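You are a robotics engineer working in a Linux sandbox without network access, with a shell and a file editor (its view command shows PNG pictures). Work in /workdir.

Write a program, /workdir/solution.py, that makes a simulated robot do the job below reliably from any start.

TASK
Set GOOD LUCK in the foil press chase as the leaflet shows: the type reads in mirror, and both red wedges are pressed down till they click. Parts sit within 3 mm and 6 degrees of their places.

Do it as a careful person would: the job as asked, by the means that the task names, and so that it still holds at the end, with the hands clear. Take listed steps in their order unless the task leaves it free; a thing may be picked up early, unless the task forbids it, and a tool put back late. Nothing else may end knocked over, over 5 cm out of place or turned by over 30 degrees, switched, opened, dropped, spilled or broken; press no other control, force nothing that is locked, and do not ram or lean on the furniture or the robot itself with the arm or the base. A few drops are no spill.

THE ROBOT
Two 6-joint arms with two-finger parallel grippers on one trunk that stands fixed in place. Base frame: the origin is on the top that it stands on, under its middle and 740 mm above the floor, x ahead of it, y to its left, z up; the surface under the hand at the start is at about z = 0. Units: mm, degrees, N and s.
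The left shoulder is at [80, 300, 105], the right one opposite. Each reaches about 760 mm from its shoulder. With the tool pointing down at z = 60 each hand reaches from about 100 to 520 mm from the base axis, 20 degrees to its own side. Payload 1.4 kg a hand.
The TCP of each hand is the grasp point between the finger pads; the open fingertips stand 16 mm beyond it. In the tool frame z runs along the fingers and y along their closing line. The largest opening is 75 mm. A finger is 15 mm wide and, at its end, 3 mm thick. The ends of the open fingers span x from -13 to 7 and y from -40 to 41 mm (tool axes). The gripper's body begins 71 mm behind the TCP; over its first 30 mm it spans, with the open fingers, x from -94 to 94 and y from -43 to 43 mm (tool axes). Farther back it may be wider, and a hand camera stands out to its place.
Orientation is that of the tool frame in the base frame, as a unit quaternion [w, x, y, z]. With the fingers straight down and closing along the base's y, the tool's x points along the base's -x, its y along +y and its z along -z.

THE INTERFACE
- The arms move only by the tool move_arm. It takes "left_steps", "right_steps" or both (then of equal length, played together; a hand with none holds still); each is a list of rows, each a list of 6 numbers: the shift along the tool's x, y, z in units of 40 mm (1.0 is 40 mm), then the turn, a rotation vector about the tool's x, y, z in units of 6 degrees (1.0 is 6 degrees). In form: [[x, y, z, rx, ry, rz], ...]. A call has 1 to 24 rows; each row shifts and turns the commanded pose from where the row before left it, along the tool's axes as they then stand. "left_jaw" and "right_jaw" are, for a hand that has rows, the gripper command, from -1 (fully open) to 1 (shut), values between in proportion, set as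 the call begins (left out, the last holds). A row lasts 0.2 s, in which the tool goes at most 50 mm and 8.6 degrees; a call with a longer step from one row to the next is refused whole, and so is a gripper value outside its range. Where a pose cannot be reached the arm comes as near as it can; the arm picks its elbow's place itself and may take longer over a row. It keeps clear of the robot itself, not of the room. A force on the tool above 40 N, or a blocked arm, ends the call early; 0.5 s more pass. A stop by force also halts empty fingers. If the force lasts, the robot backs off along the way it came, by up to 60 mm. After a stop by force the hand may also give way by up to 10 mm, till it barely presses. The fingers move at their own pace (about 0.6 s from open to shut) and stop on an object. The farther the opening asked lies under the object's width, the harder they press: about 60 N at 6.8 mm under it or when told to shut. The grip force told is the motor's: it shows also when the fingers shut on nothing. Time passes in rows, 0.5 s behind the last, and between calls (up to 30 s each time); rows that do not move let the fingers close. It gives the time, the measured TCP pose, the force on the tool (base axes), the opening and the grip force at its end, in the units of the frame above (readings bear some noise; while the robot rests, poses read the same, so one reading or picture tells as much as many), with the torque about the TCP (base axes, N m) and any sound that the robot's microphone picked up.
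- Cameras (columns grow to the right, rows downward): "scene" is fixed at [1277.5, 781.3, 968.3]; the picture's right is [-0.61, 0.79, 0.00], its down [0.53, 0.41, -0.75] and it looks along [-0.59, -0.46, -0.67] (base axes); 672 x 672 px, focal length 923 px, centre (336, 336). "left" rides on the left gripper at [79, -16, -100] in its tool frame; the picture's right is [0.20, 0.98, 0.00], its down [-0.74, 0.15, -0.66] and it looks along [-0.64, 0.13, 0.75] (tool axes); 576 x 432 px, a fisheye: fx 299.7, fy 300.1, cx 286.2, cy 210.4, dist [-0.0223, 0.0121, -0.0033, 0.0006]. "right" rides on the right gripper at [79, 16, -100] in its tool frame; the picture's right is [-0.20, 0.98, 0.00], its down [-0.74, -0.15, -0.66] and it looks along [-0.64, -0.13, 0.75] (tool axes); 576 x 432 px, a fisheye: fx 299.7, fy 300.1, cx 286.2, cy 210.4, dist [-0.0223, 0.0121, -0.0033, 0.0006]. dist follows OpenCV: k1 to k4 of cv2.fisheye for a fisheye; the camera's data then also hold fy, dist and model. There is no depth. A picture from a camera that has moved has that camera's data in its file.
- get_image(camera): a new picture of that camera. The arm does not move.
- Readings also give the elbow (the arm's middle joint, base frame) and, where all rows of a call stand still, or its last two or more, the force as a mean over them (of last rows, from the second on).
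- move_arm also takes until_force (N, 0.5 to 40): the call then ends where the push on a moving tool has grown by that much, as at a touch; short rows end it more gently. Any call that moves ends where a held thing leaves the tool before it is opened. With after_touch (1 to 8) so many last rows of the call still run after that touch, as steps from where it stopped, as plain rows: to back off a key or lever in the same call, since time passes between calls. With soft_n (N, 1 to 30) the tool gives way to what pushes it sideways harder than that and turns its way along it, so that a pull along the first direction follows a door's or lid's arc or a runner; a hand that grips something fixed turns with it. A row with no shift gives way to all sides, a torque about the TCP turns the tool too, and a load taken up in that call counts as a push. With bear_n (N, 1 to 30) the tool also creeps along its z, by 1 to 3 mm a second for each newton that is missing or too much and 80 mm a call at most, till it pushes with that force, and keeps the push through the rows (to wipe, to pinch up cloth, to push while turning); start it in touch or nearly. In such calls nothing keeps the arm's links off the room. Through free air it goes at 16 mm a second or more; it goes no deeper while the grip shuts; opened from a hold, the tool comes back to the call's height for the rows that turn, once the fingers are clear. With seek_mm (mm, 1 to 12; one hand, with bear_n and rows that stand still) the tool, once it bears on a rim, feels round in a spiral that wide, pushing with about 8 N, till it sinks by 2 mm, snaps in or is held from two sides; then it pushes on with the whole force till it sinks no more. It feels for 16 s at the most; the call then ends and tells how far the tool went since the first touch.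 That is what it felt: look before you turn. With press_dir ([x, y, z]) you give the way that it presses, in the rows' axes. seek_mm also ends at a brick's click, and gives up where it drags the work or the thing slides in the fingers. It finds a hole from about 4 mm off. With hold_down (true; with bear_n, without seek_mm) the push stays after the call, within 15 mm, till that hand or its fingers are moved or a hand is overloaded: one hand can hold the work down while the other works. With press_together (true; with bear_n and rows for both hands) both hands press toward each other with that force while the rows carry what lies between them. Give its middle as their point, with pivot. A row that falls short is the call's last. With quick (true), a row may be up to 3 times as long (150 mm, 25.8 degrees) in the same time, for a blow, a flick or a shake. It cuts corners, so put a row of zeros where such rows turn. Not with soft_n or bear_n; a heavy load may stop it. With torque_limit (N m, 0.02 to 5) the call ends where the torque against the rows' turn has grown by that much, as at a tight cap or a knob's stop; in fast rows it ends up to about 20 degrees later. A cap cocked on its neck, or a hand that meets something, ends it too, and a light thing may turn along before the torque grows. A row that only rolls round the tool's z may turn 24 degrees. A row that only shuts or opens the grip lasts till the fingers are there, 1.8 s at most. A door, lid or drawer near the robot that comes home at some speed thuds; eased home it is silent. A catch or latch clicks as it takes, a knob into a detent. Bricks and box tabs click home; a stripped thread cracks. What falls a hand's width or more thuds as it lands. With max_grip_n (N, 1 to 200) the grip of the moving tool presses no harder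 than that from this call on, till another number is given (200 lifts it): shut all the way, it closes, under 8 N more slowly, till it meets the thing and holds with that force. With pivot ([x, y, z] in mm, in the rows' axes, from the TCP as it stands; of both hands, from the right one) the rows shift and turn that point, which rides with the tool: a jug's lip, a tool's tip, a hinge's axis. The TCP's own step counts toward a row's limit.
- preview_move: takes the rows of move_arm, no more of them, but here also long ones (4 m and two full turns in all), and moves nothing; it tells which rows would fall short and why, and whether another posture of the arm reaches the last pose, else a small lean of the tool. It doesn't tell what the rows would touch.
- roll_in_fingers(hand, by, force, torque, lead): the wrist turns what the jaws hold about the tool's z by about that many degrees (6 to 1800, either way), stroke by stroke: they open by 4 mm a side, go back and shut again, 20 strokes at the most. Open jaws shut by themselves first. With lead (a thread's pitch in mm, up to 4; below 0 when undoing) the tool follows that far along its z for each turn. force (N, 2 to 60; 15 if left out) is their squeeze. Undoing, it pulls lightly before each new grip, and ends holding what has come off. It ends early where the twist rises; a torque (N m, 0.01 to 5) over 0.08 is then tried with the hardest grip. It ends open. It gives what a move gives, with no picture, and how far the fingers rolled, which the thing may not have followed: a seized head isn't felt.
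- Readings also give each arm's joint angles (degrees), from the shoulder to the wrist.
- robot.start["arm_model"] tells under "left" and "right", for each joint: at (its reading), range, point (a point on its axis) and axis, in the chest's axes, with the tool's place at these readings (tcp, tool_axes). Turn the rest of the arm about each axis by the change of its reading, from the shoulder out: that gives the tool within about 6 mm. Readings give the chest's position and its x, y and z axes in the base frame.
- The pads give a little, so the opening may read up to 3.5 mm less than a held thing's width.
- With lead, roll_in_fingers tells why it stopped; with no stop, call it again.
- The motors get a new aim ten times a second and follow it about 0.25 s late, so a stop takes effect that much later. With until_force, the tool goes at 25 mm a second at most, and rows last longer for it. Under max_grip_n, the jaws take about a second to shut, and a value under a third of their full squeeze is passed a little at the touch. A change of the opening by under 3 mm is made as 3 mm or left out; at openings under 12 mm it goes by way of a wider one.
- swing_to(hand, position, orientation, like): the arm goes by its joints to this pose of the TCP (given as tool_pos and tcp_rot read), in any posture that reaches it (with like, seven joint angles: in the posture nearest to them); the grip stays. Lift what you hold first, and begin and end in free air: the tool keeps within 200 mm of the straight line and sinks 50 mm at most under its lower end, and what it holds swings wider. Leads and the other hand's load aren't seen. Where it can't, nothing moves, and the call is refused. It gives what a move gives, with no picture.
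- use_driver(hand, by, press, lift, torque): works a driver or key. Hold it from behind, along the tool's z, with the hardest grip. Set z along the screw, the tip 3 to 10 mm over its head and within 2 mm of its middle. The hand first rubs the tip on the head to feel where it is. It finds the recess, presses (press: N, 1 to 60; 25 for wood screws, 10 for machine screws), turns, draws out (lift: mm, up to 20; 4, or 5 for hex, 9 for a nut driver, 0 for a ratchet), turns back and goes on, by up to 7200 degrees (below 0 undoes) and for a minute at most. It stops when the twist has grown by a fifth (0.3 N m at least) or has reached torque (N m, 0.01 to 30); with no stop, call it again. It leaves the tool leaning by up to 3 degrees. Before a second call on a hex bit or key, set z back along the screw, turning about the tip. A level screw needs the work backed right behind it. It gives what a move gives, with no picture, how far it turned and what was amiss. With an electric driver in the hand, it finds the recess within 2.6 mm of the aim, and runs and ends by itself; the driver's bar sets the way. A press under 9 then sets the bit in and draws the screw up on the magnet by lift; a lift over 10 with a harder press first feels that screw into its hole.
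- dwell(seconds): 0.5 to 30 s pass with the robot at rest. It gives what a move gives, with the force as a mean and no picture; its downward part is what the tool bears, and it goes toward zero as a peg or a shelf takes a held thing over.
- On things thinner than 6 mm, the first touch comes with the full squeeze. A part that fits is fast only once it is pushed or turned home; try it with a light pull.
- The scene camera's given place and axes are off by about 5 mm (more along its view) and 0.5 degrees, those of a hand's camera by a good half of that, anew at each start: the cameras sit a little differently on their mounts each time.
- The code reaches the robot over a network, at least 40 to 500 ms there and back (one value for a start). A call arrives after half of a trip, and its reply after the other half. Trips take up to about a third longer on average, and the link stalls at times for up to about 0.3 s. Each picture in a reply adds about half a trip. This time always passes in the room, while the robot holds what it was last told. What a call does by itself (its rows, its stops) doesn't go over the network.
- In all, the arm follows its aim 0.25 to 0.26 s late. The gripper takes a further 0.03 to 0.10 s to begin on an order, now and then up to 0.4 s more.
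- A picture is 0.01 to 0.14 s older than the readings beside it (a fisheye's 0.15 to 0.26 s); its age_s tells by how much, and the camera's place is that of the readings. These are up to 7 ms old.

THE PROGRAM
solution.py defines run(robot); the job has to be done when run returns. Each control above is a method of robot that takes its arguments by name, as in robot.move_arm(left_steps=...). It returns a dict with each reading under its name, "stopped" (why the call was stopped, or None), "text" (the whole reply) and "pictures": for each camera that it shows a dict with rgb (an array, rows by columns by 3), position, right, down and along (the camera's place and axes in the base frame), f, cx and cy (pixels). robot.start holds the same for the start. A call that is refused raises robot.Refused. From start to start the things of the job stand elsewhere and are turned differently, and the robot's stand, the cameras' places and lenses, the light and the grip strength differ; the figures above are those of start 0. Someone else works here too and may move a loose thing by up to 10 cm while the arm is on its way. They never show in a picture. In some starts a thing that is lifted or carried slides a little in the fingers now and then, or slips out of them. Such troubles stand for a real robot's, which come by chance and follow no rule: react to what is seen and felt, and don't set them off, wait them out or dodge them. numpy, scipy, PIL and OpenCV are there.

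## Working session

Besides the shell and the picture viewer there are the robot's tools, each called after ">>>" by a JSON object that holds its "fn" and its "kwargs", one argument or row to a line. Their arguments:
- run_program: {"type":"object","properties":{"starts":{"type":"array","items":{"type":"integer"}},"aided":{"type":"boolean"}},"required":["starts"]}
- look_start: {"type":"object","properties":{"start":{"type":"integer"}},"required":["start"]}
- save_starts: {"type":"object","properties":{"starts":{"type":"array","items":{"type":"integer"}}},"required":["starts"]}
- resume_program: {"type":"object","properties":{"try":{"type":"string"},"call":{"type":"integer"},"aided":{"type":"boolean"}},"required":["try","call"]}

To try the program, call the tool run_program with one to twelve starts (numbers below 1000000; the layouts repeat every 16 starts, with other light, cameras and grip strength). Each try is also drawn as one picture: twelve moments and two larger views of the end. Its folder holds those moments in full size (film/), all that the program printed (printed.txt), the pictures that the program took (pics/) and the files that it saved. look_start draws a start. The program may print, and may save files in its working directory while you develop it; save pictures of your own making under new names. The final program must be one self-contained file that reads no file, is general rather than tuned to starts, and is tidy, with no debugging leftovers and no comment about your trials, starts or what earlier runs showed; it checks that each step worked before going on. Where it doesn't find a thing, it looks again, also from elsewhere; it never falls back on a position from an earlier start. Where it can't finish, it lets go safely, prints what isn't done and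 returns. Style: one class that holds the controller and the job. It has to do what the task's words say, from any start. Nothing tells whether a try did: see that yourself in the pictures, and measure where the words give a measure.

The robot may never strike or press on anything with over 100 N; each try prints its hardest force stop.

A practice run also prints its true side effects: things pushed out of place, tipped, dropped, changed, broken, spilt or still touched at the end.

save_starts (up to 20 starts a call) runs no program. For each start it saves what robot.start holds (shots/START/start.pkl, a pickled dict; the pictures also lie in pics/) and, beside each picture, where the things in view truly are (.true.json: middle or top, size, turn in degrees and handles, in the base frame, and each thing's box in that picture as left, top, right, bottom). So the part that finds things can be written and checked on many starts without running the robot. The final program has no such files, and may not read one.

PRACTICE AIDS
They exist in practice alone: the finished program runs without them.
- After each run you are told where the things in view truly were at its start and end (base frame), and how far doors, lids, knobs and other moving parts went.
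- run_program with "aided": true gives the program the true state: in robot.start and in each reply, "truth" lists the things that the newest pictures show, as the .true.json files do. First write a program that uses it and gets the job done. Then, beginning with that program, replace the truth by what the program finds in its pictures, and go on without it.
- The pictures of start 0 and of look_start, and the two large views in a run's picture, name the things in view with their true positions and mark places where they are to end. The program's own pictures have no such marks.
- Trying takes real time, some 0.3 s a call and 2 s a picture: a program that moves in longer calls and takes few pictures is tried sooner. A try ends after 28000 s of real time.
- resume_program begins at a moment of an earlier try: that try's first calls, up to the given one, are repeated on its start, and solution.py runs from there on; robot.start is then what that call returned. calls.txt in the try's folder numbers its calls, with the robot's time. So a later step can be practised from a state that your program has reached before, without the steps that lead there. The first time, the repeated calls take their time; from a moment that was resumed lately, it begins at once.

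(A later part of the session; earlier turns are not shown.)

```bash
cd /workdir && cat src/a_geom.py src/b_arm.py
```

```text
"""Sets GOOD LUCK in the foil press chase.

Lengths are in mm and angles in degrees; a pose is a 4 x 4 matrix. The chase's frame lies on the
table under its middle, x towards the spacers' end and y away from the label. A part's frame lies
in the middle of its foot, with the axes that it has when it sits in the chase.
"""
import re
from functools import cache
from itertools import product
from types import SimpleNamespace as Record

import cv2
import numpy as np
from scipy.sparse import csr_matrix
from scipy.sparse.csgraph import dijkstra
from scipy.spatial import ConvexHull
from scipy.spatial.transform import Rotation

# ---------------------------------------------------------------- poses

X, Y, Z = np.eye(3)


def shift(x=0.0, y=0.0, z=0.0):
    pose = np.eye(4)
    pose[:3, 3] = x, y, z
    return pose


def twist(vector):
    """The pose of a shift (first three numbers) and a rotation vector (last three)."""
    pose = shift(*vector[:3])
    pose[:3, :3] = cv2.Rodrigues(np.radians(np.asarray(vector[3:], float)))[0]
    return pose


def untwist(pose):
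    return np.r_[pose[:3, 3], Rotation.from_matrix(pose[:3, :3]).as_rotvec(degrees=True)]


def turn(axis, angle):
    return twist(np.r_[0, 0, 0, axis * angle])


def euler(axes, angles):
    """The poses of one or many sets of Euler angles."""
    poses = np.tile(np.eye(4), angles.shape[:-1] + (1, 1))
    poses[..., :3, :3] = Rotation.from_euler(axes, angles, degrees=True).as_matrix()
    return poses


def invert(pose):
    back = np.eye(4)
    back[:3, :3] = pose[:3, :3].T
    back[:3, 3] = -pose[:3, :3].T @ pose[:3, 3]
    return back


def carry(pose, points):
    return np.asarray(points, float) @ pose[:3, :3].T + pose[:3, 3]


def about(point, pose):
    """The motion `pose`, made about `point` instead of the origin."""
    return shift(*point) @ pose @ shift(*-np.asarray(point, float))


def unit(vectors):
    return vectors / (np.linalg.norm(vectors, axis=-1, keepdims=True) + 1e-12)


def heading(vector):
    return np.degrees(np.arctan2(vector[1], vector[0]))


def gap(first, second):
    """Distance and angle between two poses."""
    step = untwist(invert(first) @ second)
    return np.linalg.norm(step[:3]), np.linalg.norm(step[3:])


def slopes(function, at, step=1e-3):
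    """Value and Jacobian of a function."""
    value = function(at)
    return value, np.stack([(function(at + step * way) - value) / step for way in np.eye(len(at))], -1)

# ---------------------------------------------------------------- arms

SIDE = {"left": 1, "right": -1}
OTHER = {"left": "right", "right": "left"}
ROOT = {hand: np.array([60.0, 300 * side, 0]) for hand, side in SIDE.items()}
LOWEST = np.array([-148, -88, 2, -88, 2, -118])
HIGHEST = np.array([173, 118, 175, 88, 178, 118])
UPPER_ARM, FOREARM, WRIST, HAND = 264.0, (245.0, 0, 60.0), 74.0, (44.0, 0, 166.25)
DOWN = np.diag([-1.0, 1, -1, 1])
TIP = 15.3                               # the fingertips' distance beyond the TCP
WIDEST = 75.0
MOUNT = {"left": twist([78.8, -16.45, -99.95, -34.3, -27.97, 74.73]),
         "right": twist([78.8, 16.45, -99.95, -29.5, -36.3, 96.82])}


def arm_frames(hand, joints):
    """The frames of the upper arm, the forearm, the wrist and the tool."""
    side = SIDE[hand]
    upper = shift(*ROOT[hand]) @ turn(Z, -side * joints[0]) @ shift(20, 0, 105) @ turn(Y, joints[1])
    fore = upper @ shift(z=UPPER_ARM) @ turn(Y, joints[2] - 90)
    wrist = fore @ shift(*FOREARM) @ turn(Y, joints[3] - 90)
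    tool = wrist @ shift(z=-WRIST) @ turn(X, side * (joints[4] - 90)) @ turn(Z, side * joints[5]) @ DOWN
    return upper, fore, wrist, tool @ shift(*HAND)


def solve(hand, poses):
    """The joint angles for one pose or many, whatever their limits; too far off, the elbow overstretches."""
    side, axes = SIDE[hand], poses[..., :3, :3] * [-1, 1, -1]
    x, y, z = np.moveaxis(poses[..., :3, 3] - poses[..., :3, :3] @ HAND - ROOT[hand] - 105 * Z, -1, 0)
    swing = np.arctan2(y, x)
    cos, sin = np.cos(swing)[..., None], np.sin(swing)[..., None]
    outward, sideways = cos * axes[..., 0, :] + sin * axes[..., 1, :], cos * axes[..., 1, :] - sin * axes[..., 0, :]
    pitch = np.arctan2(outward[..., 2], axes[..., 2, 2])
    out, up = np.hypot(x, y) - 20 + WRIST * np.sin(pitch), z + WRIST * np.cos(pitch)
    fore = np.linalg.norm(FOREARM)
    stretch = (out ** 2 + up ** 2 - UPPER_ARM ** 2 - fore ** 2) / (2 * UPPER_ARM * fore)
    bend = np.arccos(stretch.clip(-1, 1)) - 4.5 * (stretch - 1).clip(0)
    shoulder = np.arctan2(out, up) - np.arctan2(fore * np.sin(bend), UPPER_ARM + fore * np.cos(bend))
    elbow = bend + np.arctan2(FOREARM[2], FOREARM[0])
    return np.degrees(np.stack([-side * swing, shoulder, elbow, pitch - shoulder - elbow + np.pi,
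                                np.pi / 2 - side * np.arcsin(sideways[..., 2].clip(-1, 1)),
                                side * np.arctan2(sideways[..., 0], sideways[..., 1])], -1))


def leeway(joints):
    """How far the joints are from their limits, the stretched elbow among them."""
    room = np.minimum(joints - LOWEST, HIGHEST - joints).min(-1)
    return np.minimum(room, (joints[..., 2] - 14) / 2)


def is_cramped(hand, joints):
    """Whether the hand is near its own shoulder, the trunk or the other arm."""
    x, y, _ = arm_frames(hand, joints)[3][:3, 3]
    return joints[2] > 120 or np.hypot(x, y) < 240 or SIDE[hand] * y < -130


def rows_between(poses):
    """The robot's rows that lead from each pose to the next."""
    return [(untwist(invert(a) @ b) / [40, 40, 40, 6, 6, 6]).tolist() for a, b in zip(poses, poses[1:])]


# What the readings leave out, and its likely size: the joints' offsets, their play, the base's
# shift and tilt, and the give of four joints under the arm's weight.
ERROR_MEANS = np.r_[[0] * 18, 0.2, 0.1, 1.6, -0.7]
ERROR_SIZES = np.r_[1, 1, 1, 2.5, 2.5, 3, [0.12] * 6, 20, 20, 20, 0.8, 0.8, 0.3, 0.4, 0.4, 0.7, 0.5]
PLAY, BASE, GIVE = slice(6, 12), slice(12, 18), slice(18, 22)


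def joint_errors(joints, errors):
    slants = np.stack([joints[..., 1], joints[..., 1:3].sum(-1), joints[..., 1:4].sum(-1), joints[..., 4] - 90], -1)
    give = np.zeros(joints.shape)
    give[..., 1:5] = errors[GIVE] * np.sin(np.radians(slants))
    return errors[:6] + errors[PLAY] + give


def base_error(hand, errors):
    return about(ROOT[hand], twist(errors[BASE]))


def true_frames(hand, joints, errors):
    return base_error(hand, errors) @ np.array(arm_frames(hand, joints + joint_errors(joints, errors)))


def joints_to_read(hand, poses, errors):
    """What the joints have to read for the tool to be truly at the poses."""
    joints = solve(hand, invert(base_error(hand, errors)) @ poses)
    return joints - joint_errors(joints - errors[:6], errors)


# Balls (x, y, z, radius) that cover the upper arm, the forearm, the wrist and the gripper's body.
LINK_BALLS = ([(0, 0, z, 44) for z in (80, 160, 220)],
              [(0, 0, 0, 50), (20, 0, 45, 50)] + [(x, 0, 60, 42) for x in (75, 120, 165, 205)],
              [(0, 0, 0, 48), (40, 0, -35, 42), (0, 0, -74, 46), (55, 0, -74, 45)],
              [(x, y, -71, 16) for x in (-90, -68, -46, -24, -3) for y in (-32, 0, 32)]
              + [(-44, 0, -100, 38), (-44, 0, -130, 38)])
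# A finger's rim: tool x and z, and how far its inner and outer faces lie behind the pad.
FINGER_RIM = np.array([(6, -45, 2, 22), (6, -26, 1.5, 14), (6, -11.6, 1.1, 7.6), (6, -3, 0.7, 6.2), (6, 6, 0.4, 4.6),
                       (6, TIP, 0, 2.9), (-0.8, TIP, 0, 2.9), (-7.5, TIP, 0, 2.9), (-12, 9.5, 0.2, 3.9),
                       (-16.5, 3.5, 0.5, 5), (-22, -3, 0.7, 6.2), (-31, -11.6, 1.1, 7.6), (-41, -21, 1.5, 12),
                       (-51, -28, 1.7, 15), (-62, -35, 2, 18), (-81, -44, 2, 22), (-95, -50, 2, 22)])


def hand_balls(hand, opening):
    """Balls that cover the gripper with its fingers and its camera, in the tool's frame."""
    side = SIDE[hand]
    camera = [(30, -6 * side, -88, 14), (58, -11 * side, -98, 14), (88, -28 * side, -108, 15), (88, -8 * side, -108, 15)]
    fingers = [(x, way * (opening / 2 + y), z, 0) for x, z, *faces in FINGER_RIM for y in faces for way in (1, -1)]
    return np.array(LINK_BALLS[3] + camera + fingers, float)


def carry_balls(pose, balls):
    balls = np.asarray(balls, float)
    return np.c_[carry(pose, balls[:, :3]), balls[:, 3]]


def arm_balls(frames, tool_balls):
    return np.concatenate([carry_balls(*link) for link in zip(frames, LINK_BALLS[:3] + (tool_balls,))])


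def aimed(hand, swing, reach, height, roll=0, lean=0, outward=0):
    """A tool pose by its bearing and distance from the arm's foot; the bearing counts towards the middle."""
    return (shift(*ROOT[hand]) @ turn(Z, -SIDE[hand] * swing) @ shift(reach, 0, height) @ turn(Y, -outward)
            @ turn(Z, roll) @ turn(Y, lean) @ DOWN)


def above(poses, height):
    """The poses lifted; a tool that leans far also draws back a little."""
    lifted, back = poses.copy(), -poses[..., :3, 2] * [1, 1, 0]
    lifted[..., :3, 3] += height * (Z + back * (4 * np.linalg.norm(back, axis=-1, keepdims=True) - 1.5).clip(0, 0.9))
    return lifted


def clearance(balls, room):
    """How far balls stay outside the margins of the solids and the other arm in a room."""
    depths = (room.planes[..., :3] @ balls[:, :3].T + room.planes[..., 3:]).max(1) - balls[:, 3]
    apart = np.linalg.norm(balls[:, None, :3] - room.balls[:, :3], axis=-1) - balls[:, 3:] - room.balls[:, 3]
    return min(depths.min(), apart.min())
```

```bash
cd /workdir && cat src/c_shapes.py
```

```text
# ---------------------------------------------------------------- shapes

# Colour channels; an edge is brighter in its channel on its left.
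LIGHT = np.array([1, 1, 1]) / 3
WARM = np.array([0.7, 0, -0.7])
RED = np.array([0.7, -0.7, 0])
NONE = np.zeros(3)
ANY = np.full(3, 9.0)                    # stands for a step of any colour
GOLD = np.array([1, 0, -0.6])

RIM, FLOOR = 16.0, 6.0                   # heights of the chase's top and of its pocket's floor
OUTER, POCKET, NOTCH = (82.5, 54.0), (58.3, 35.0), (64.7, 9.2)       # half sizes
ROW = 22.0                               # a row's distance from the chase's middle
DEPTH = 25.0                             # of every part, across its row
BODY, FACE = 21.8, 23.0                  # heights of a type block's shoulder and of its letter
STROKE = 3.6


def arc(x, y, half_width, half_height, start, end):
    angles = np.radians(np.linspace(start, end, int(abs(end - start) / 15) + 1))
    return list(np.c_[x + half_width * np.cos(angles), y + half_height * np.sin(angles)])


# Each type block's width, and the middle lines of its mirrored letter.
TYPE = {
    "G": (21.7, [arc(0, 0, 7.35, 6.95, 132, -180), [(-9, -0.6), (-0.7, -0.6)]]),
    "O": (22.6, [arc(0, 0, 7.55, 7, 0, 360)]),
    "D": (20.6, [[(8.8, 7)] + arc(0.4, 0, 7, 7, 90, 270) + [(8.8, -7)], [(7, 8.8), (7, -8.8)]]),
    "L": (19.5, [[(6.1, 8.8), (6.1, -8.8)], [(7.9, -7), (-7.7, -7)]]),
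    "U": (22.6, [[(-7.8, 8.8)] + arc(0, -0.85, 7.8, 6.15, 180, 360) + [(7.8, 8.8)]]),
    "C": (21.4, [arc(-0.9, 0, 7.25, 6.95, 136, -136)]),
    "K": (23.8, [[(8.5, 8.8), (8.5, -8.8)], [(8.5, -3), (-7.3, 8.7)], [(2.1, 0.9), (-7.3, -8.7)]]),
    "E": (19.7, [[(6.5, 8.8), (6.5, -8.8)], [(8.3, 7), (-8.1, 7)], [(8.3, 0), (-6.5, 0)], [(8.3, -7), (-8.1, -7)]]),
    "T": (21.7, [[(-8.75, 7), (8.75, 7)], [(0, 8.8), (0, -8.8)]]),
}


def edge(start, end, left, right, outline=NONE, crease=NONE, spacing=2.5, margin=1.2, most=99):
    """Samples of an edge. Each row: point, direction, the normals of the faces to its left and
    right, and the channel in which it shows with one of them in sight and with both."""
    start, end = np.array(start, float), np.array(end, float)
    length = np.linalg.norm(end - start)
    count = int(np.clip(round((length - 2 * margin) / spacing), 1, most))
    way = (end - start) / length
    spots = margin + (np.arange(count) + 0.5) / count * (length - 2 * margin)
    return [(start + spot * way, way, left, right, outline, crease) for spot in spots]


def ring(corners):
    return zip(corners, list(corners[1:]) + [corners[0]])


def rectangle(left, right, near, far, z):
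    return [(left, near, z), (right, near, z), (right, far, z), (left, far, z)]


def decal(corners, channel):
    return [row for start, end in ring(corners) for row in edge(start, end, Z, Z, crease=channel)]


def solid(corners):
    """A convex body: its corners, and the planes that bound it."""
    corners = np.array(corners, float)
    return Record(corners=corners, planes=np.unique(ConvexHull(corners).equations.round(6), axis=0))


def box(left, right, near, far, bottom, top):
    return solid(rectangle(left, right, near, far, bottom) + rectangle(left, right, near, far, top))


def part_shape(kind, profile, depth, outline, crease=NONE, extra=(), spacing=2.5):
    """A prism along y, from its anticlockwise profile in x and z."""
    near = np.array([(x, -depth / 2, z) for x, z in profile], float)
    far = near + depth * Y
    sides = [np.cross(Y, unit(end - start)) for start, end in ring(near)]
    rows = list(extra)
    for i, side in enumerate(sides):
        j = (i + 1) % len(sides)
        for line in ((near[i], near[j], -Y, side), (far[j], far[i], Y, side), (near[i], far[i], side, sides[i - 1])):
            rows += edge(*line, outline, crease, spacing, most=16)
    size = np.ptp(np.r_[near, far], axis=0)
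    return Record(edges=np.array(rows, float), solids=[solid(np.r_[near, far])], size=size,
                  middle=size[2] / 2 * Z, kind=kind)


def upright(width, height):
    return [(-width / 2, 0), (width / 2, 0), (width / 2, height), (-width / 2, height)]


def stroke_distance(points, strokes):
    """How far points lie from the middle lines of a letter; the lines end square."""
    nearest = np.full(len(points), np.inf)
    for stroke in strokes:
        for start, end in zip(np.array(stroke[:-1]), np.array(stroke[1:])):
            way, length = unit(end - start), np.linalg.norm(end - start)
            along = (points - start) @ way
            across = np.abs((points - start) @ [-way[1], way[0]])
            nearest = np.minimum(nearest, np.where(np.abs(along - length / 2) < length / 2 + 0.3, across, np.inf))
    return nearest


def letter_edges(strokes):
    rows = []
    for stroke in strokes:
        line = [np.r_[point, FACE] for point in stroke]
        for run in (line, line[::-1]):
            for start, end in zip(run, run[1:]):
                out = np.cross(unit(end - start), Z) * STROKE / 2
                rows += edge(start + out, end + out, Z, Z, crease=LIGHT, spacing=2, margin=0)
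            rows += edge(end + out, end - out, Z, Z, crease=LIGHT)
    rows = np.array(rows, float)
    beside = rows[:, 0] + 0.8 * np.cross(rows[:, 1], Z)
    return rows[stroke_distance(beside[:, :2], strokes) > STROKE / 2 + 0.4]


def chase_shape():
    (ox, oy), (px, py), (nx, ny) = OUTER, POCKET, NOTCH
    half = [(px, -py), (px, -ny), (nx, -ny), (nx, ny), (px, ny), (px, py)]
    pocket = [(x, y, RIM) for x, y in half + [(-x, -y) for x, y in half]][::-1]
    rows = decal(rectangle(-35, 35, -50, -38.8, RIM + 0.2), LIGHT)
    for y in (ROW, -ROW):
        rows += decal([(-73.9, y - 6.1, RIM + 0.2), (-62.8, y, RIM + 0.2), (-73.9, y + 6.1, RIM + 0.2)], RED)
    for corners, outline in ((rectangle(-ox, ox, -oy, oy, RIM), RED), (pocket, LIGHT)):
        for start, end in ring(np.array(corners)):
            rows += edge(start, end, Z, np.cross(unit(end - start), Z), outline, LIGHT, spacing=3)
    solids = [box(-ox, ox, -oy, oy, 0, FLOOR - 2)]
    for side in (1, -1):
        solids += [box(-ox, ox, side * py, side * oy, 0, RIM), box(side * nx, side * ox, -oy, oy, 0, RIM),
                   box(side * px, side * ox, ny, oy, 0, RIM), box(side * px, side * ox, -ny, -oy, 0, RIM),
                   box(side * ox, side * 106, -12, 12, 0, 7)]
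    pairs = [((x, y * (oy - 9), RIM), (x, y * (oy + 16), 8), 8 * RED) for x in range(-72, 73, 24) for y in (1, -1)]
    pairs += [((x * (ox - 10), y, RIM), (x * (ox + 16), y, 8), 8 * RED) for y in (-44, -26, 26, 44) for x in (1, -1)]
    pairs += [((x, -44.5, RIM), (x, 44.5, RIM), 2.5 * LIGHT) for x in range(-27, 28, 9)]
    return Record(edges=np.array(rows, float), solids=solids, middle=RIM * Z, kind="chase", pairs=np.array(pairs),
                  grain=(9, 10))


def leaflet_shape():
    """The stand with the leaflet; its frame lies in the middle of the front edge, y to the back."""
    face = turn(X, 60)
    sheet = carry(face, rectangle(-210, 210, 0, 301.5, 0))
    panels = [carry(face, np.c_[corners, np.zeros(4)]) for corners in (
        [(72, 29), (180, 29), (180, 100), (72, 100)], [(-85.5, 48), (20.5, 28.5), (35, 93.5), (-71, 112)],
        [(-191, 187), (-121, 175), (-111.5, 218), (-181, 230)])]
    rows = [row for corners, channel in [(sheet, LIGHT)] + [(panel, -LIGHT) for panel in panels]
            for start, end in ring(corners)
            for row in edge(start, end, face[:3, 2], face[:3, 2], crease=channel, spacing=12, margin=6)]
    pairs = [(carry(face, (x, 18, 0)), (x, -22, 0), 8 * RED) for x in range(-190, 191, 38)]
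    for panel in panels:
        middle = panel.mean(0)
        for out in [(start + end) / 2 - middle for start, end in ring(panel)]:
            pairs += [(middle + out + 14 * unit(out), middle + out - 12 * unit(out), 2.5 * LIGHT)]
    return Record(edges=np.array(rows, float), solids=[solid(np.r_[sheet, rectangle(-210, 210, 0, 195, 0)[2:]])],
                  middle=sheet.mean(0) / 2, kind="leaflet", pairs=np.array(pairs), grain=(12, 5))


# A finger's outline in its own camera: tool x, distance from the pad, tool z.
FINGER = np.array([(6.1, 21.46, -45), (6.07, 7.54, -11.62), (6.02, 2.81, 15.26), (6.02, -0.1, 15.26),
                   (-7.55, -0.1, 15.26), (-49.9, 2.02, -35)])


def fingers_shape(opening):
    rows, solids = [], []
    for side in (1, -1):
        place = lambda points: (np.array(points, float) + [0, opening / 2, 0]) * [1, side, 1]
        line = place(FINGER)[::side]
        for start, end in zip(line, line[1:]):
            rows += edge(start, end, X, X, crease=-LIGHT, margin=min(3, np.linalg.norm(end - start) / 8))
        solids.append(solid(place(list(FINGER[1:5]) + [(6, 1.2, -11.6), (-31, 1.2, -11.6), (-31, 7.5, -11.6),
                                                       (-7.5, 2.8, TIP)])))
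        solids.append(solid(place([FINGER[1], (6, 1.2, -11.6), (-31, 1.2, -11.6), (-31, 7.5, -11.6)]
                                  + [(x, y, z) for x, z in ((7, -46), (7, -60), (-70, -46), (-70, -60))
                                     for y in (2, 23)])))
    solids.append(box(-105, 9, -48, 48, -110, -54))
    return Record(edges=np.array(rows, float), solids=solids, middle=TIP * Z, kind="fingers")


CHASE, LEAFLET = chase_shape(), leaflet_shape()
POLE = [box(-46, 46, -46, 46, 0, 95), box(-160, 28, -28, 28, 0, 600)]
PLATES = [box(24, 96, 199 * side, 401 * side, 0, 4) for side in SIDE.values()]
TURRETS = [box(18, 110, 256 * side, 344 * side, 0, 140) for side in SIDE.values()]
SHAPES = {name: part_shape("type", upright(width, BODY), DEPTH + 0.3, WARM, extra=letter_edges(strokes))
          for name, (width, strokes) in TYPE.items()}
SHAPES["block"] = part_shape("type", upright(22, BODY), DEPTH, WARM)
SHAPES["spacer"] = part_shape("spacer", upright(12, 19), DEPTH, ANY, ANY, spacing=2)
SHAPES["spacer"].edges[:, 0] = (SHAPES["spacer"].edges[:, 0] - 9.5 * Z) * [0.98, 0.99, 0.935] + 9.5 * Z    # bevelled
SHAPES["bar"] = part_shape("bar", upright(129, 10), 18, RED - LIGHT, spacing=1.5)
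SHAPES["wedge"] = part_shape("wedge", [(-4.4, 0), (4.4, 0), (7, 7), (7, 21), (-7, 21), (-7, 7)], DEPTH, RED, ANY)


def letter_pattern(strokes):
    across, down = np.meshgrid(np.arange(-13, 14) * GRAIN, np.arange(-14, 15) * GRAIN)
    ink = (STROKE / 2 - stroke_distance(np.c_[across.ravel(), down.ravel()], strokes)) / GRAIN + 0.5
    return cv2.GaussianBlur(np.float32(ink.clip(0, 1).reshape(across.shape)), (0, 0), 0.7)


GRAIN = 0.8                              # mm to a pixel of the letters' patterns
PATTERNS = {name: letter_pattern(strokes) for name, (_, strokes) in TYPE.items()}
# The ways in which a part can lie; the first is upright.
FACES = [np.eye(4), turn(Y, 90), turn(Y, -90), turn(X, 90), turn(X, -90), turn(X, 180)]


def lying(shape, face, place):
    """The pose of a thing that lies on the bench on this face, at this x, y and heading."""
    if shape.kind in ("chase", "leaflet"):
        return shift(*place[:2]) @ turn(Z, place[2])
    height = np.abs(FACES[face][2, :3]) @ shape.size / 2
    return shift(*place[:2], height) @ turn(Z, place[2]) @ FACES[face] @ shift(*-shape.middle)


def place_of(shape, pose):
    """The face, and the x, y and heading, that come nearest to a pose."""
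    face = int(np.argmax([pose[2, :3] @ turned[2, :3] for turned in FACES]))
    spot = pose[:3, 3] if shape.kind in ("chase", "leaflet") else carry(pose, shape.middle)
    return face, np.r_[spot[:2], heading((pose @ FACES[face].T)[:, 0])]


PAD = TIP - 4                            # where the pads bear, along the tool's z
PAD_POINTS = np.array([(x, 0, z) for x in np.linspace(-7, 5.5, 6) for z in TIP - np.linspace(0.5, 9.5, 6)])
LIFT = 38.0                              # the height from which the hand comes down on a part
GAPE, RELEASE = 14.0, 7.0                # how much wider than a part the fingers open, on the bench and in the chase
DRAG = 70.0                              # how far a part is drawn over the bench in one stroke
PRESS = 110                              # how far below a wedge the soft arm may be aimed to press it
TWO_WAY = ("O", "bar", "spacer", "wedge")        # parts that may sit either way round


@cache
def list_grasps(name):
    """The ways to hold a part, the best first: the tool's poses in its frame, its width between the
    pads, a cost, and whether the hold serves on each of its faces and for seating it."""
    shape = SHAPES[name]
    holds = []
    for across, axes in enumerate([np.eye(4), turn(Z, 90), turn(X, 90)][:1 if name == "bar" else 3]):
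        length, width, height = np.abs(shape.size @ axes[:3, :3])
        alongs = (0, 20, 40, 58) if name == "bar" else (0, 5) if across else (0, 3, 5, 7.5)
        ups = (1.3, 3) if name == "bar" else (0, height / 2 - 6, 6 - height / 2, height / 2 - 3)[:4 - (across > 0)]
        for along, up, flip, lean in product({way * a for a in alongs for way in (1, -1)}, ups, (0, 180),
                                             range(-180, 180, 5)):
            pose = shift(along, 0, up) @ turn(Z, flip) @ turn(Y, lean) @ DOWN @ shift(z=-PAD)
            x, _, z = carry(pose, PAD_POINTS).T
            bite = np.mean((np.abs(x) < length / 2) & (np.abs(z) < height / 2))
            if bite > 0.4:
                holds.append((3 * (1 - bite) + 5 * abs(along) / length + across, shift(*shape.middle) @ axes @ pose,
                              width, not across and abs(lean) <= 25 and abs(along) < 30))
    costs, poses, widths, seating = map(np.array, zip(*sorted(holds, key=lambda hold: hold[0])))
    balls, on_face = hand_balls("left", 40), []
    for face in range(len(FACES)):
        tools = lying(shape, face, (0, 0, 0)) @ poses
        lowest = (tools[:, 2, :3] @ balls[:, :3].T + tools[:, 2, 3:] - balls[:, 3]).min(1)
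        on_face.append((lowest > 1.55) & (np.abs(tools[:, 2, 1]) < 0.1))
    # In the row, the fingers must not stand out over the neighbour.
    rim = np.array([(x, 0, TIP - back) for back in np.arange(0, 25, 0.5) for x in (7, -9 - 0.8 * back)])
    x, _, z = np.moveaxis(rim @ poses[:, :3, :3].transpose(0, 2, 1) + poses[:, None, :3, 3], -1, 0)
    allowed = shape.size[0] / 2 + {"type": 0, "wedge": 4}.get(shape.kind, np.inf)
    seating = [seating & (np.where(z < FACE + 0.5, way * x, 0).max(1) < allowed) for way in (1, -1)]
    return Record(poses=poses, widths=widths, costs=costs, on_face=np.array(on_face), seating=seating)


def make_nips(shape, face, draws):
    """Holds with the very fingertips, canted and askew, from rows of seven numbers between -1 and 1.

    Such a hold can draw a part along; its fault tells by how much it misses the part or meets the bench."""
    size = np.abs(FACES[face][:3, :3]) @ shape.size
    across = np.where(size[:2].max() > 30, size[1] > 30, draws[:, 0] > 0).astype(int)
    length, width = size[across], size[1 - across]
    skews, cant, lean = (draws[:, 4:] * [35, 35, 55]).T
    poses = euler("ZXY", np.c_[180 * (draws[:, 1] > 0), cant, lean]) @ DOWN @ shift(z=-PAD)
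    poses[:, 0, 3] += draws[:, 2] * (length / 2 + 3)
    poses[:, 2, 3] += (draws[:, 3] + 1) * size[2] / 2
    pads = (PAD_POINTS @ poses[:, :3, :3].transpose(0, 2, 1) + poses[:, None, :3, 3]
            + np.multiply.outer((0.5, -0.5), width[:, None] * poses[:, :3, 1])[:, :, None])
    inside = np.minimum(length[:, None] / 2 - np.abs(pads[..., 0]), size[2] - pads[..., 2])
    bite = np.sort(inside)[..., -4].min(0)
    balls = hand_balls("left", size[:2].min() + GAPE)
    lowest = (poses[:, 2, :3] @ balls[:, :3].T + poses[:, 2, 3:] - balls[:, 3]).min(1)
    return Record(poses=invert(lying(shape, face, (0, 0, 0))) @ euler("Z", 90 * across[:, None]) @ poses,
                  widths=width, skews=skews, faults=(2 - bite).clip(0) + (1.5 - lowest).clip(0),
                  costs=(skews / 25) ** 2 + (cant / 15) ** 2 + (lean / 40) ** 2 - bite.clip(0, 6) / 2)


def skewed(tools, angles):
    """Tool poses turned about the upright through their pads."""
    turned = euler("Z", np.asarray(angles)[..., None]) @ tools
    turned[..., :3, 3] = (tools @ [0, 0, PAD, 1])[..., :3] - PAD * turned[..., :3, 2]
    return turned


def cheapest_chain(costs, goals, fits):
    """The cheapest way from row 0 to a goal row, by turns along a row and a column: (row, column) pairs that fit."""
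    rows, columns = np.nonzero(np.isfinite(costs))
    graph = csr_matrix((costs[rows, columns], (rows, len(costs) + columns)), (sum(costs.shape),) * 2)
    for _ in range(400):
        before = dijkstra(graph, False, list(goals), True, limit=1000, min_only=True)[1]
        chain = [0]
        while before[chain[-1]] >= 0:
            chain.append(before[chain[-1]])
        links = [(min(pair), max(pair) - len(costs)) for pair in zip(chain, chain[1:])]
        faults = [link for link in links if not fits(*link)]
        if not faults:
            return links
        for row, column in faults:
            graph[row, len(costs) + column] = 2000
    return []


PARKED = (-12, 225, 150)
BENCH = np.array([(x, y, 12) for x in range(30, 860, 25) for y in range(-575, 576, 25)
                  if np.hypot(x - 60, abs(y) - 300) < 780], float)
ROLLS = (-90, -45, 0, 45, 90)
STANDS = [*product(range(-30, 91, 15), (220, 300, 380, 460), (90, 130), ROLLS, (-20, 0, 25)),
          *product(range(-30, 61, 15), (540, 610), (140,), ROLLS, (0,), (30, 45))]


def seats():
    """The parts in the leaflet's order, each with its place in the chase."""
    places = [("bar", shift(z=FLOOR))] + [("spacer", shift(POCKET[0] - 6, y, FLOOR)) for y in (ROW, -ROW)]
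    for word, y in (("GOOD", ROW), ("LUCK", -ROW)):
        end = POCKET[0] - 12
        for name in word:
            places.append((name, shift(end - TYPE[name][0] / 2, y, FLOOR)))
            end -= TYPE[name][0]
    return places + [("wedge", shift(7.3 - POCKET[0], y, FLOOR)) for y in (ROW, -ROW)]
```

```bash
cd /workdir && cat src/d_vision.py src/d_vision2.py
```

```text
# ---------------------------------------------------------------- pictures


def make_view(picture):
    """A picture with its lens, and the camera's pose as it was read."""
    pose = shift(*picture["position"])
    pose[:3, :3] = Rotation.from_matrix(np.c_[picture["right"], picture["down"], picture["along"]]).as_matrix()
    view = Record(image=picture["rgb"].astype(np.float32), pose=pose, bend=picture.get("dist"), blockers=[],
                  focal=np.array([picture["f"], picture.get("fy", picture["f"])]),
                  centre=np.array([picture["cx"], picture["cy"]]) - 0.5)
    view.clear = np.zeros(view.image.shape[:2], np.uint8)
    view.clear[2:-2, 2:-2] = 1
    if view.bend is not None:
        rows, columns = np.indices(view.clear.shape)
        view.clear[np.hypot(columns - view.centre[0], rows - view.centre[1]) > 1.02 * view.focal[0]] = 0
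    return view


def project(view, points):
    """The pixels of points that are given in the camera's frame."""
    if view.bend is None:
        return points[..., :2] / np.maximum(points[..., 2:], 1) * view.focal + view.centre
    radius = np.hypot(points[..., 0], points[..., 1]) + 1e-9
    angle = np.arctan2(radius, points[..., 2])
    bent = angle * np.polyval(np.r_[view.bend[::-1], 1], np.minimum(angle, 1.5) ** 2)
    return points[..., :2] * (bent / radius)[..., None] * view.focal + view.centre


def sight_lines(view, pixels):
    """The directions, in the camera's frame, in which pixels look."""
    flat = (np.asarray(pixels, float) - view.centre) / view.focal
    if view.bend is None:
        return unit(np.concatenate([flat, np.ones_like(flat[..., :1])], -1))
    bent = angle = np.linalg.norm(flat, axis=-1, keepdims=True)
    for _ in range(4):
        angle = bent / np.polyval(np.r_[view.bend[::-1], 1], angle ** 2)
    return np.concatenate([unit(flat) * np.sin(angle), np.cos(angle)], -1)


def pixels_of(view, pose, points):
    return project(view, carry(invert(view.pose) @ pose, points))


def ground_point(view, pixel, height):
    way = view.pose[:3, :3] @ sight_lines(view, pixel)
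    return view.pose[:3, 3] + way * (height - view.pose[2, 3]) / min(way[2], -1e-3)


def sample(image, pixels, mode=cv2.INTER_CUBIC):
    grid = pixels.reshape(len(pixels), -1, 2).astype(np.float32)
    return cv2.remap(image, grid, None, mode).reshape(pixels.shape[:-1] + image.shape[2:])


def silhouette(view, pose, solids, grow=0):
    """The mask of the pixels that solids cover."""
    mask = np.zeros(view.clear.shape, np.uint8)
    shares = np.linspace(0, 1, 7)[:, None, None, None]
    for body in solids:
        points = (shares * body.corners[:, None] + (1 - shares) * body.corners).reshape(-1, 3)
        points = carry(invert(view.pose) @ pose, points)
        pixels = project(view, points[points[:, 2] > 1]).clip(-3000, 3000)
        if len(pixels) > 2:
            cv2.fillConvexPoly(mask, cv2.convexHull(pixels.round().astype(np.int32)), 1)
    return cv2.dilate(mask, np.ones((2 * grow + 1,) * 2, np.uint8))


def is_hidden(eye, points, solids, margin):
    """Whether the lines from the eye to the points pass through solids grown by the margin."""
    hidden = np.zeros(len(points), bool)
    for body in solids:
        room = margin - body.planes[:, 3] - body.planes[:, :3] @ eye
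        rate = (points - eye) @ body.planes[:, :3].T + 1e-9
        enter = np.where(rate < 0, room / rate, 0).max(1)
        hidden |= np.maximum(enter, 0) < np.minimum(np.where(rate > 0, room / rate, 1).min(1), 1)
    return hidden


def is_shaded(view, pose, shape):
    """Whether a part is close under the camera's own gripper."""
    x, y, z = carry(invert(view.blockers[-1][0]) @ pose, shape.middle)
    return np.bool(view.bend is not None and -90 < x < 25 and abs(y) < 45 and z < 90)


def visible_edges(view, shape, pose, others=()):
    """The edge samples that the view shows: points, pixels, normals in the picture, channels."""
    points, ways, left, right, outline, crease = shape.edges.transpose(1, 0, 2)
    eye = carry(invert(pose), view.pose[:3, 3])
    sight = unit(eye - points)
    on_left, on_right = (left * sight).sum(1), (right * sight).sum(1)
    both = np.minimum(on_left, on_right) > 0.1
    single = on_left * on_right < 0
    channels = crease * both[:, None] + outline * (single * np.sign(on_left))[:, None]
    if shape.kind == "spacer":           # its top is bright unless it mirrors the gripper; its sides barely show
        top = 1.0 * (left @ pose[2, :3] > 0.7) - (right @ pose[2, :3] > 0.7)
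        channels = np.where(((top != 0) & (both | ~is_shaded(view, pose, shape)))[:, None], top[:, None] * LIGHT,
                            channels * is_shaded(view, pose, shape))
    shown = channels.any(1)
    if shape.kind == "chase":
        shown &= ~is_hidden(eye, points, shape.solids, -0.05)
    for other_pose, solids in list(others) + ([] if shape.kind == "fingers" else view.blockers):
        back = invert(other_pose)
        shown &= ~is_hidden(carry(back, view.pose[:3, 3]), carry(back @ pose, points), solids, 0.7)
    pixels = pixels_of(view, pose, points)
    shown &= sample(view.clear, pixels[None], cv2.INTER_NEAREST)[0] > 0
    along = unit(pixels_of(view, pose, points + 0.3 * ways) - pixels)[shown]
    return Record(points=points[shown], pixels=pixels[shown], normals=along[:, ::-1] * [1, -1],
                  channels=channels[shown], either=np.abs(channels[shown, 0]) == ANY[0],
                  share=shown.sum() / max(1, channels.any(1).sum()))


def contrast(edges, across):
    """How well colour steps (edge, ..., colour) across the edges agree with their channels."""
    step = np.einsum("e...c,ec->e...", across, edges.channels.astype(np.float32))
    step[edges.either] = np.sqrt(np.square(across[edges.either]).mean(-1))
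    return step


def search(view, shape, poses, radius, others=(), stride=1):
    """Slides each pose's edges over the picture. Returns (score, pose) pairs, the best first."""
    if not hasattr(view, "slope"):
        smooth = cv2.GaussianBlur(view.image, (0, 0), 1.0)
        view.slope = [cv2.Sobel(smooth, -1, *order) / 4 * view.clear[..., None] for order in ((1, 0), (0, 1))]
    steps = np.arange(-(radius // stride), radius // stride + 1) * stride
    offsets = np.stack(np.meshgrid(steps, steps), -1).reshape(-1, 2)
    found = []
    for pose in poses:
        edges = visible_edges(view, shape, pose, others)
        if len(edges.points) < 8:
            continue
        spots = edges.pixels[:, None] + offsets
        by_x, by_y = (sample(slope, spots, cv2.INTER_LINEAR) for slope in view.slope)
        x, y = edges.normals.T[..., None, None].astype(np.float32)
        step, skew = contrast(edges, by_x * x + by_y * y), contrast(edges, by_x * y - by_y * x) ** 2
        scores = ((step * np.abs(step) - skew * edges.either[:, None]) / (step ** 2 + skew + 25)).sum(0) / (len(step) + 10)
        middle = carry(pose, shape.middle)
        pixel = pixels_of(view, pose, shape.middle) + offsets[scores.argmax()]
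        if shape.kind == "fingers" or middle[2] > 14 and shape.kind != "chase" or view.pose[2, 3] < 80:
            eye = view.pose[:3, 3]
            moved = eye + view.pose[:3, :3] @ sight_lines(view, pixel) * np.linalg.norm(middle - eye)
        else:
            moved = ground_point(view, pixel, middle[2])
        found.append((scores.max(), shift(*moved - middle) @ pose))
    return sorted(found, key=lambda hit: -hit[0])


def find_edges(view, edges, reach):
    """Looks across each edge sample for its step. Returns the offsets and whether there is one."""
    steps = np.arange(-reach - 1, reach + 1.01, 0.5)
    along = edges.normals[:, ::-1] * [-1, 1]
    spots = (edges.pixels[:, None, None] + edges.normals[:, None, None] * steps[:, None, None]
             + along[:, None, None] * np.array([-1.5, -0.5, 0.5, 1.5])[:, None])
    profile = sample(view.image, spots).mean(2)
    rise = contrast(edges, profile[:, 2:] - profile[:, :-2])
    before, here, after = rise[:, :-2], rise[:, 1:-1], rise[:, 2:]
    worth = here * np.exp(-(steps[2:-2] / reach) ** 2) * (here >= np.maximum(before, after))
    best = np.arange(len(rise)), worth.argmax(1)
    fine = (before - after)[best] / (2 * (before - 2 * here + after)[best] - 1e-9)
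    offsets = steps[2:-2][best[1]] + 0.5 * fine.clip(-1, 1)
    inside = sample(view.clear, (edges.pixels + edges.normals * offsets[:, None])[None], cv2.INTER_NEAREST)[0] > 0
    return offsets, (worth.max(1) > 3) & inside


def refine(view, shape, pose, spread, prior=None, axes=np.eye(4), others=(), reaches=(4, 3, 2, 2)):
    """Fits a pose to the picture's edges. It may leave the prior by about `spread`: three shifts
    along the given axes and three turns round them, through the shape's middle."""
    prior = pose if prior is None else prior
    pivot = shift(*carry(prior, shape.middle) - axes[:3, 3]) @ axes
    back = invert(pivot) @ prior
    state = untwist(invert(pivot) @ pose @ invert(back))
    firmness = np.diag(1 / np.square(spread))
    for reach in reaches:
        edges = visible_edges(view, shape, pose, others)
        if len(edges.points) < 8:
            return None
        offsets, seen = find_edges(view, edges, reach)

        def misses(at):
            return ((pixels_of(view, pivot @ twist(at) @ back, edges.points) - edges.pixels)
                    * edges.normals).sum(1) - offsets

        for _ in range(3):
            miss, jacobian = slopes(misses, state)
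            weights = seen / (1 + (miss / (reach / 5)) ** 2) / 0.7 ** 2
            normal = jacobian.T @ (jacobian * weights[:, None]) + firmness
            state = state - np.linalg.solve(normal, jacobian.T @ (weights * miss) + firmness @ state)
        pose = pivot @ twist(state) @ back
    agree = seen & (np.abs(misses(state)) < 0.7)
    return Record(pose=pose, change=state, covariance=np.linalg.inv(normal), quality=agree.mean(),
                  count=agree.sum(), share=edges.share)

def cover_balls(view, balls):
    """Takes what the balls hide out of the view."""
    points = carry(invert(view.pose), balls[:, :3])
    for point, radius in zip(points, balls[:, 3]):
        if point[2] > 0 and np.linalg.norm(point) > radius:
            size = np.linalg.norm(project(view, point + radius * unit(np.cross(point, X))) - project(view, point))
            cv2.circle(view.clear, project(view, point).clip(-3000, 3000).astype(int), int(1.1 * size) + 2, 0, -1)


def tints(view):
    return np.log(cv2.GaussianBlur(view.image, (0, 0), 0.8) + 12)


def find_fixture(view, shape):
    """Looks all over the bench for the chase or the leaflet. Returns the best fit, if it is good."""
    step, yaw_step = shape.grain
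    places = np.stack(np.meshgrid(np.arange(120, 760, step), np.arange(-480, 480, step), 0), -1).reshape(-1, 3)
    image, guesses = np.dstack([tints(view), view.clear]).astype(np.float32), []
    for yaw in range(0, 360, yaw_step):
        points = places[:, None] + carry(turn(Z, yaw), shape.pairs[:, :2].reshape(-1, 3))
        colours = sample(image, pixels_of(view, np.eye(4), points), cv2.INTER_NEAREST)
        first, second = colours[:, ::2], colours[:, 1::2]
        agree = ((first - second)[..., :3] * shape.pairs[:, 2]).sum(-1).clip(-1, 1)
        shown = first[..., 3] * second[..., 3]
        scores = (agree * shown).mean(1) / np.sqrt(shown.mean(1) + 0.05)
        guesses.append((scores.max(), shift(*places[scores.argmax()]) @ turn(Z, yaw)))
    poses = [pose @ turn(Z, share * yaw_step) for _, pose in sorted(guesses, key=lambda guess: -guess[0])[:8]
             for share in (-0.6, -0.4, -0.2, 0, 0.2, 0.4, 0.6)]
    fits = [refine(view, shape, pose, (20, 20, 12, 1, 1, 5), reaches=(6, 4, 3, 2))
            for _, pose in search(view, shape, poses, 20, stride=2)[:4]]
    best = max(filter(None, fits), key=lambda fit: fit.count, default=None)
    return best if best and best.quality > 0.62 and best.count > 45 else None


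def in_range(view, points):
    """Whether parts at these points would be near enough, and seen steeply enough, to be told."""
    return np.linalg.norm(points - view.pose[:3, 3], axis=-1) < min(380, 2.3 * (view.pose[2, 3] - 12))


def find_spots(view, covers):
    """Patches on the bench with the colour of a part, as (kind, point) pairs."""
    step = 2.5
    ground = np.stack(np.meshgrid(*(view.pose[:2, 3:] + np.arange(-380, 380, step)), 12), -1)[:, :, 0]
    pixels = pixels_of(view, np.eye(4), ground)
    clear = view.clear.copy()
    for pose, solids in view.blockers + covers:
        clear &= 1 - silhouette(view, pose, solids, 3)
    shown = (sample(clear, pixels, cv2.INTER_NEAREST) > 0) & (np.linalg.norm(ground - view.pose[:3, 3], axis=-1) < 460)
    if shown.sum() < 500:
        return []
    tint = sample(tints(view), pixels, cv2.INTER_LINEAR) @ np.c_[RED / 0.7, WARM / 0.7, LIGHT]
    bench = np.median(tint[shown & (tint[..., 0] <= np.percentile(tint[shown, 0], 60))], axis=0)
    tint = np.where(shown[..., None], tint - bench, 0)
    around = (cv2.medianBlur((128 + 100 * tint).clip(0, 255).astype(np.uint8), 35) - 128.0) / 100
    red, warm, light = np.moveaxis(tint - around, -1, 0)
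    wedge = red > 0.65
    brass = (warm > 0.5) & (cv2.dilate(wedge.astype(np.uint8), np.ones((5, 5))) == 0)
    grey = (red > 0.06) & (cv2.dilate((wedge | brass).astype(np.uint8), np.ones((7, 7))) == 0)
    spots = []
    for kind, mask, size, fill in (("wedge", wedge, 9, 0.3), ("type", brass, 11, 0.4),
                                   ("spacer", grey & (light > 0.2), 9, 0.2), ("bar", grey & (light < -0.3), 41, 0.09)):
        share = cv2.GaussianBlur(cv2.blur(np.float32(mask & shown), (size, size)), (0, 0), size / 6)
        peaks = (share == cv2.dilate(share, np.ones((size + 2, size + 2)))) & (share > fill)
        for point in ground[peaks & (around[..., 0] < 0.12) & in_range(view, ground)]:
            if all(np.linalg.norm(point - other) > step * size for name, other in spots if name == kind):
                spots.append((kind, point))
    return spots


def match_letters(view, pose, slack):
    """Compares the face of a block at about this pose with every letter: (score, name, pose), the best first."""
    half = np.array(PATTERNS["O"].shape[::-1]) // 2 + round(slack / GRAIN)
    points = np.stack(np.meshgrid(*[np.arange(-n, n + 1) * GRAIN for n in half], FACE), -1)[:, :, 0]
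    patch = sample(view.image, pixels_of(view, pose, points), cv2.INTER_LINEAR) @ np.float32(GOLD)
    found = []
    for name, pattern in PATTERNS.items():
        _, score, _, spot = cv2.minMaxLoc(cv2.matchTemplate(patch, pattern, cv2.TM_CCOEFF_NORMED))
        found.append((score, name, pose @ shift(*(np.array(spot) - round(slack / GRAIN)) * GRAIN)))
    return sorted(found, key=lambda hit: -hit[0])


def pixel_size(view, point):
    return np.linalg.norm(point - view.pose[:3, 3]) / view.focal[0]


def best_fit(view, shape, poses, slack, spread, others, prior=None, tries=3, axes=np.eye(4), least=0.45):
    """Searches within `slack` mm of the poses, and fits the most promising ones. None if none fits."""
    radius = int(np.clip(slack / pixel_size(view, carry(poses[0], shape.middle)), 2, 70))
    fits = []
    for _, pose in search(view, shape, poses, radius, others, stride=1 + (radius > 14))[:tries]:
        fit = refine(view, shape, pose, spread, prior, axes, others,
                     reaches=(7, 5, 3, 2, 2) if radius > 30 else (3, 2, 2))
        if fit:
            fit.score = max([score for score, _ in search(view, shape, [fit.pose], 0, others)], default=0)
            fits.append(fit)
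    fit = max(fits, key=lambda fit: fit.score + fit.quality, default=None)
    return fit if fit and fit.quality > 0.5 and fit.score > least else None


def reads_as(view, name, pose):
    """Whether the block at this pose bears this letter, this way up."""
    turned = [match_letters(view, pose @ turn(Z, angle), 1.6) for angle in ((0,) if name == "O" else (0, 90, 180, 270))]
    score, best, _ = turned[0][0]
    return best == name and score > 0.6 and score >= max(hits[0][0] for hits in turned)


def recognise(view, kind, point, spread, others):
    """Finds out what lies at a spot. Returns its name and its fit, or None."""
    if kind != "type":
        shape = SHAPES[kind]
        ways = {"bar": [(0, 180, 3)], "spacer": [(0, 180, 12), (1, 180, 12), (3, 180, 12)],
                "wedge": [(0, 180, 12), (1, 360, 12), (3, 360, 12), (5, 180, 12)]}[kind]
        poses = [lying(shape, face, np.r_[point[:2], yaw]) for face, span, step in ways for yaw in range(0, span, step)]
        fit = best_fit(view, shape, poses, 28 if kind == "bar" else 12, spread, others, tries=6)
        return fit and (kind, fit)
    hits = sorted((match_letters(view, shift(*point[:2]) @ turn(Z, yaw), 9)[0] for yaw in range(0, 360, 10)),
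                  key=lambda hit: -hit[0])
    for name in dict.fromkeys(name for score, name, _ in hits[:6] if score > 0.5):
        pose = next(pose for _, other, pose in hits if other == name)
        poses = [pose @ turn(Z, yaw) for yaw in (range(0, 180, 6) if name == "O" else range(-12, 13, 6))]
        fit = best_fit(view, SHAPES[name], poses, 2.5, spread, others, tries=6 if name == "O" else 2)
        if fit and reads_as(view, name, fit.pose):
            return name, fit
    return None
```

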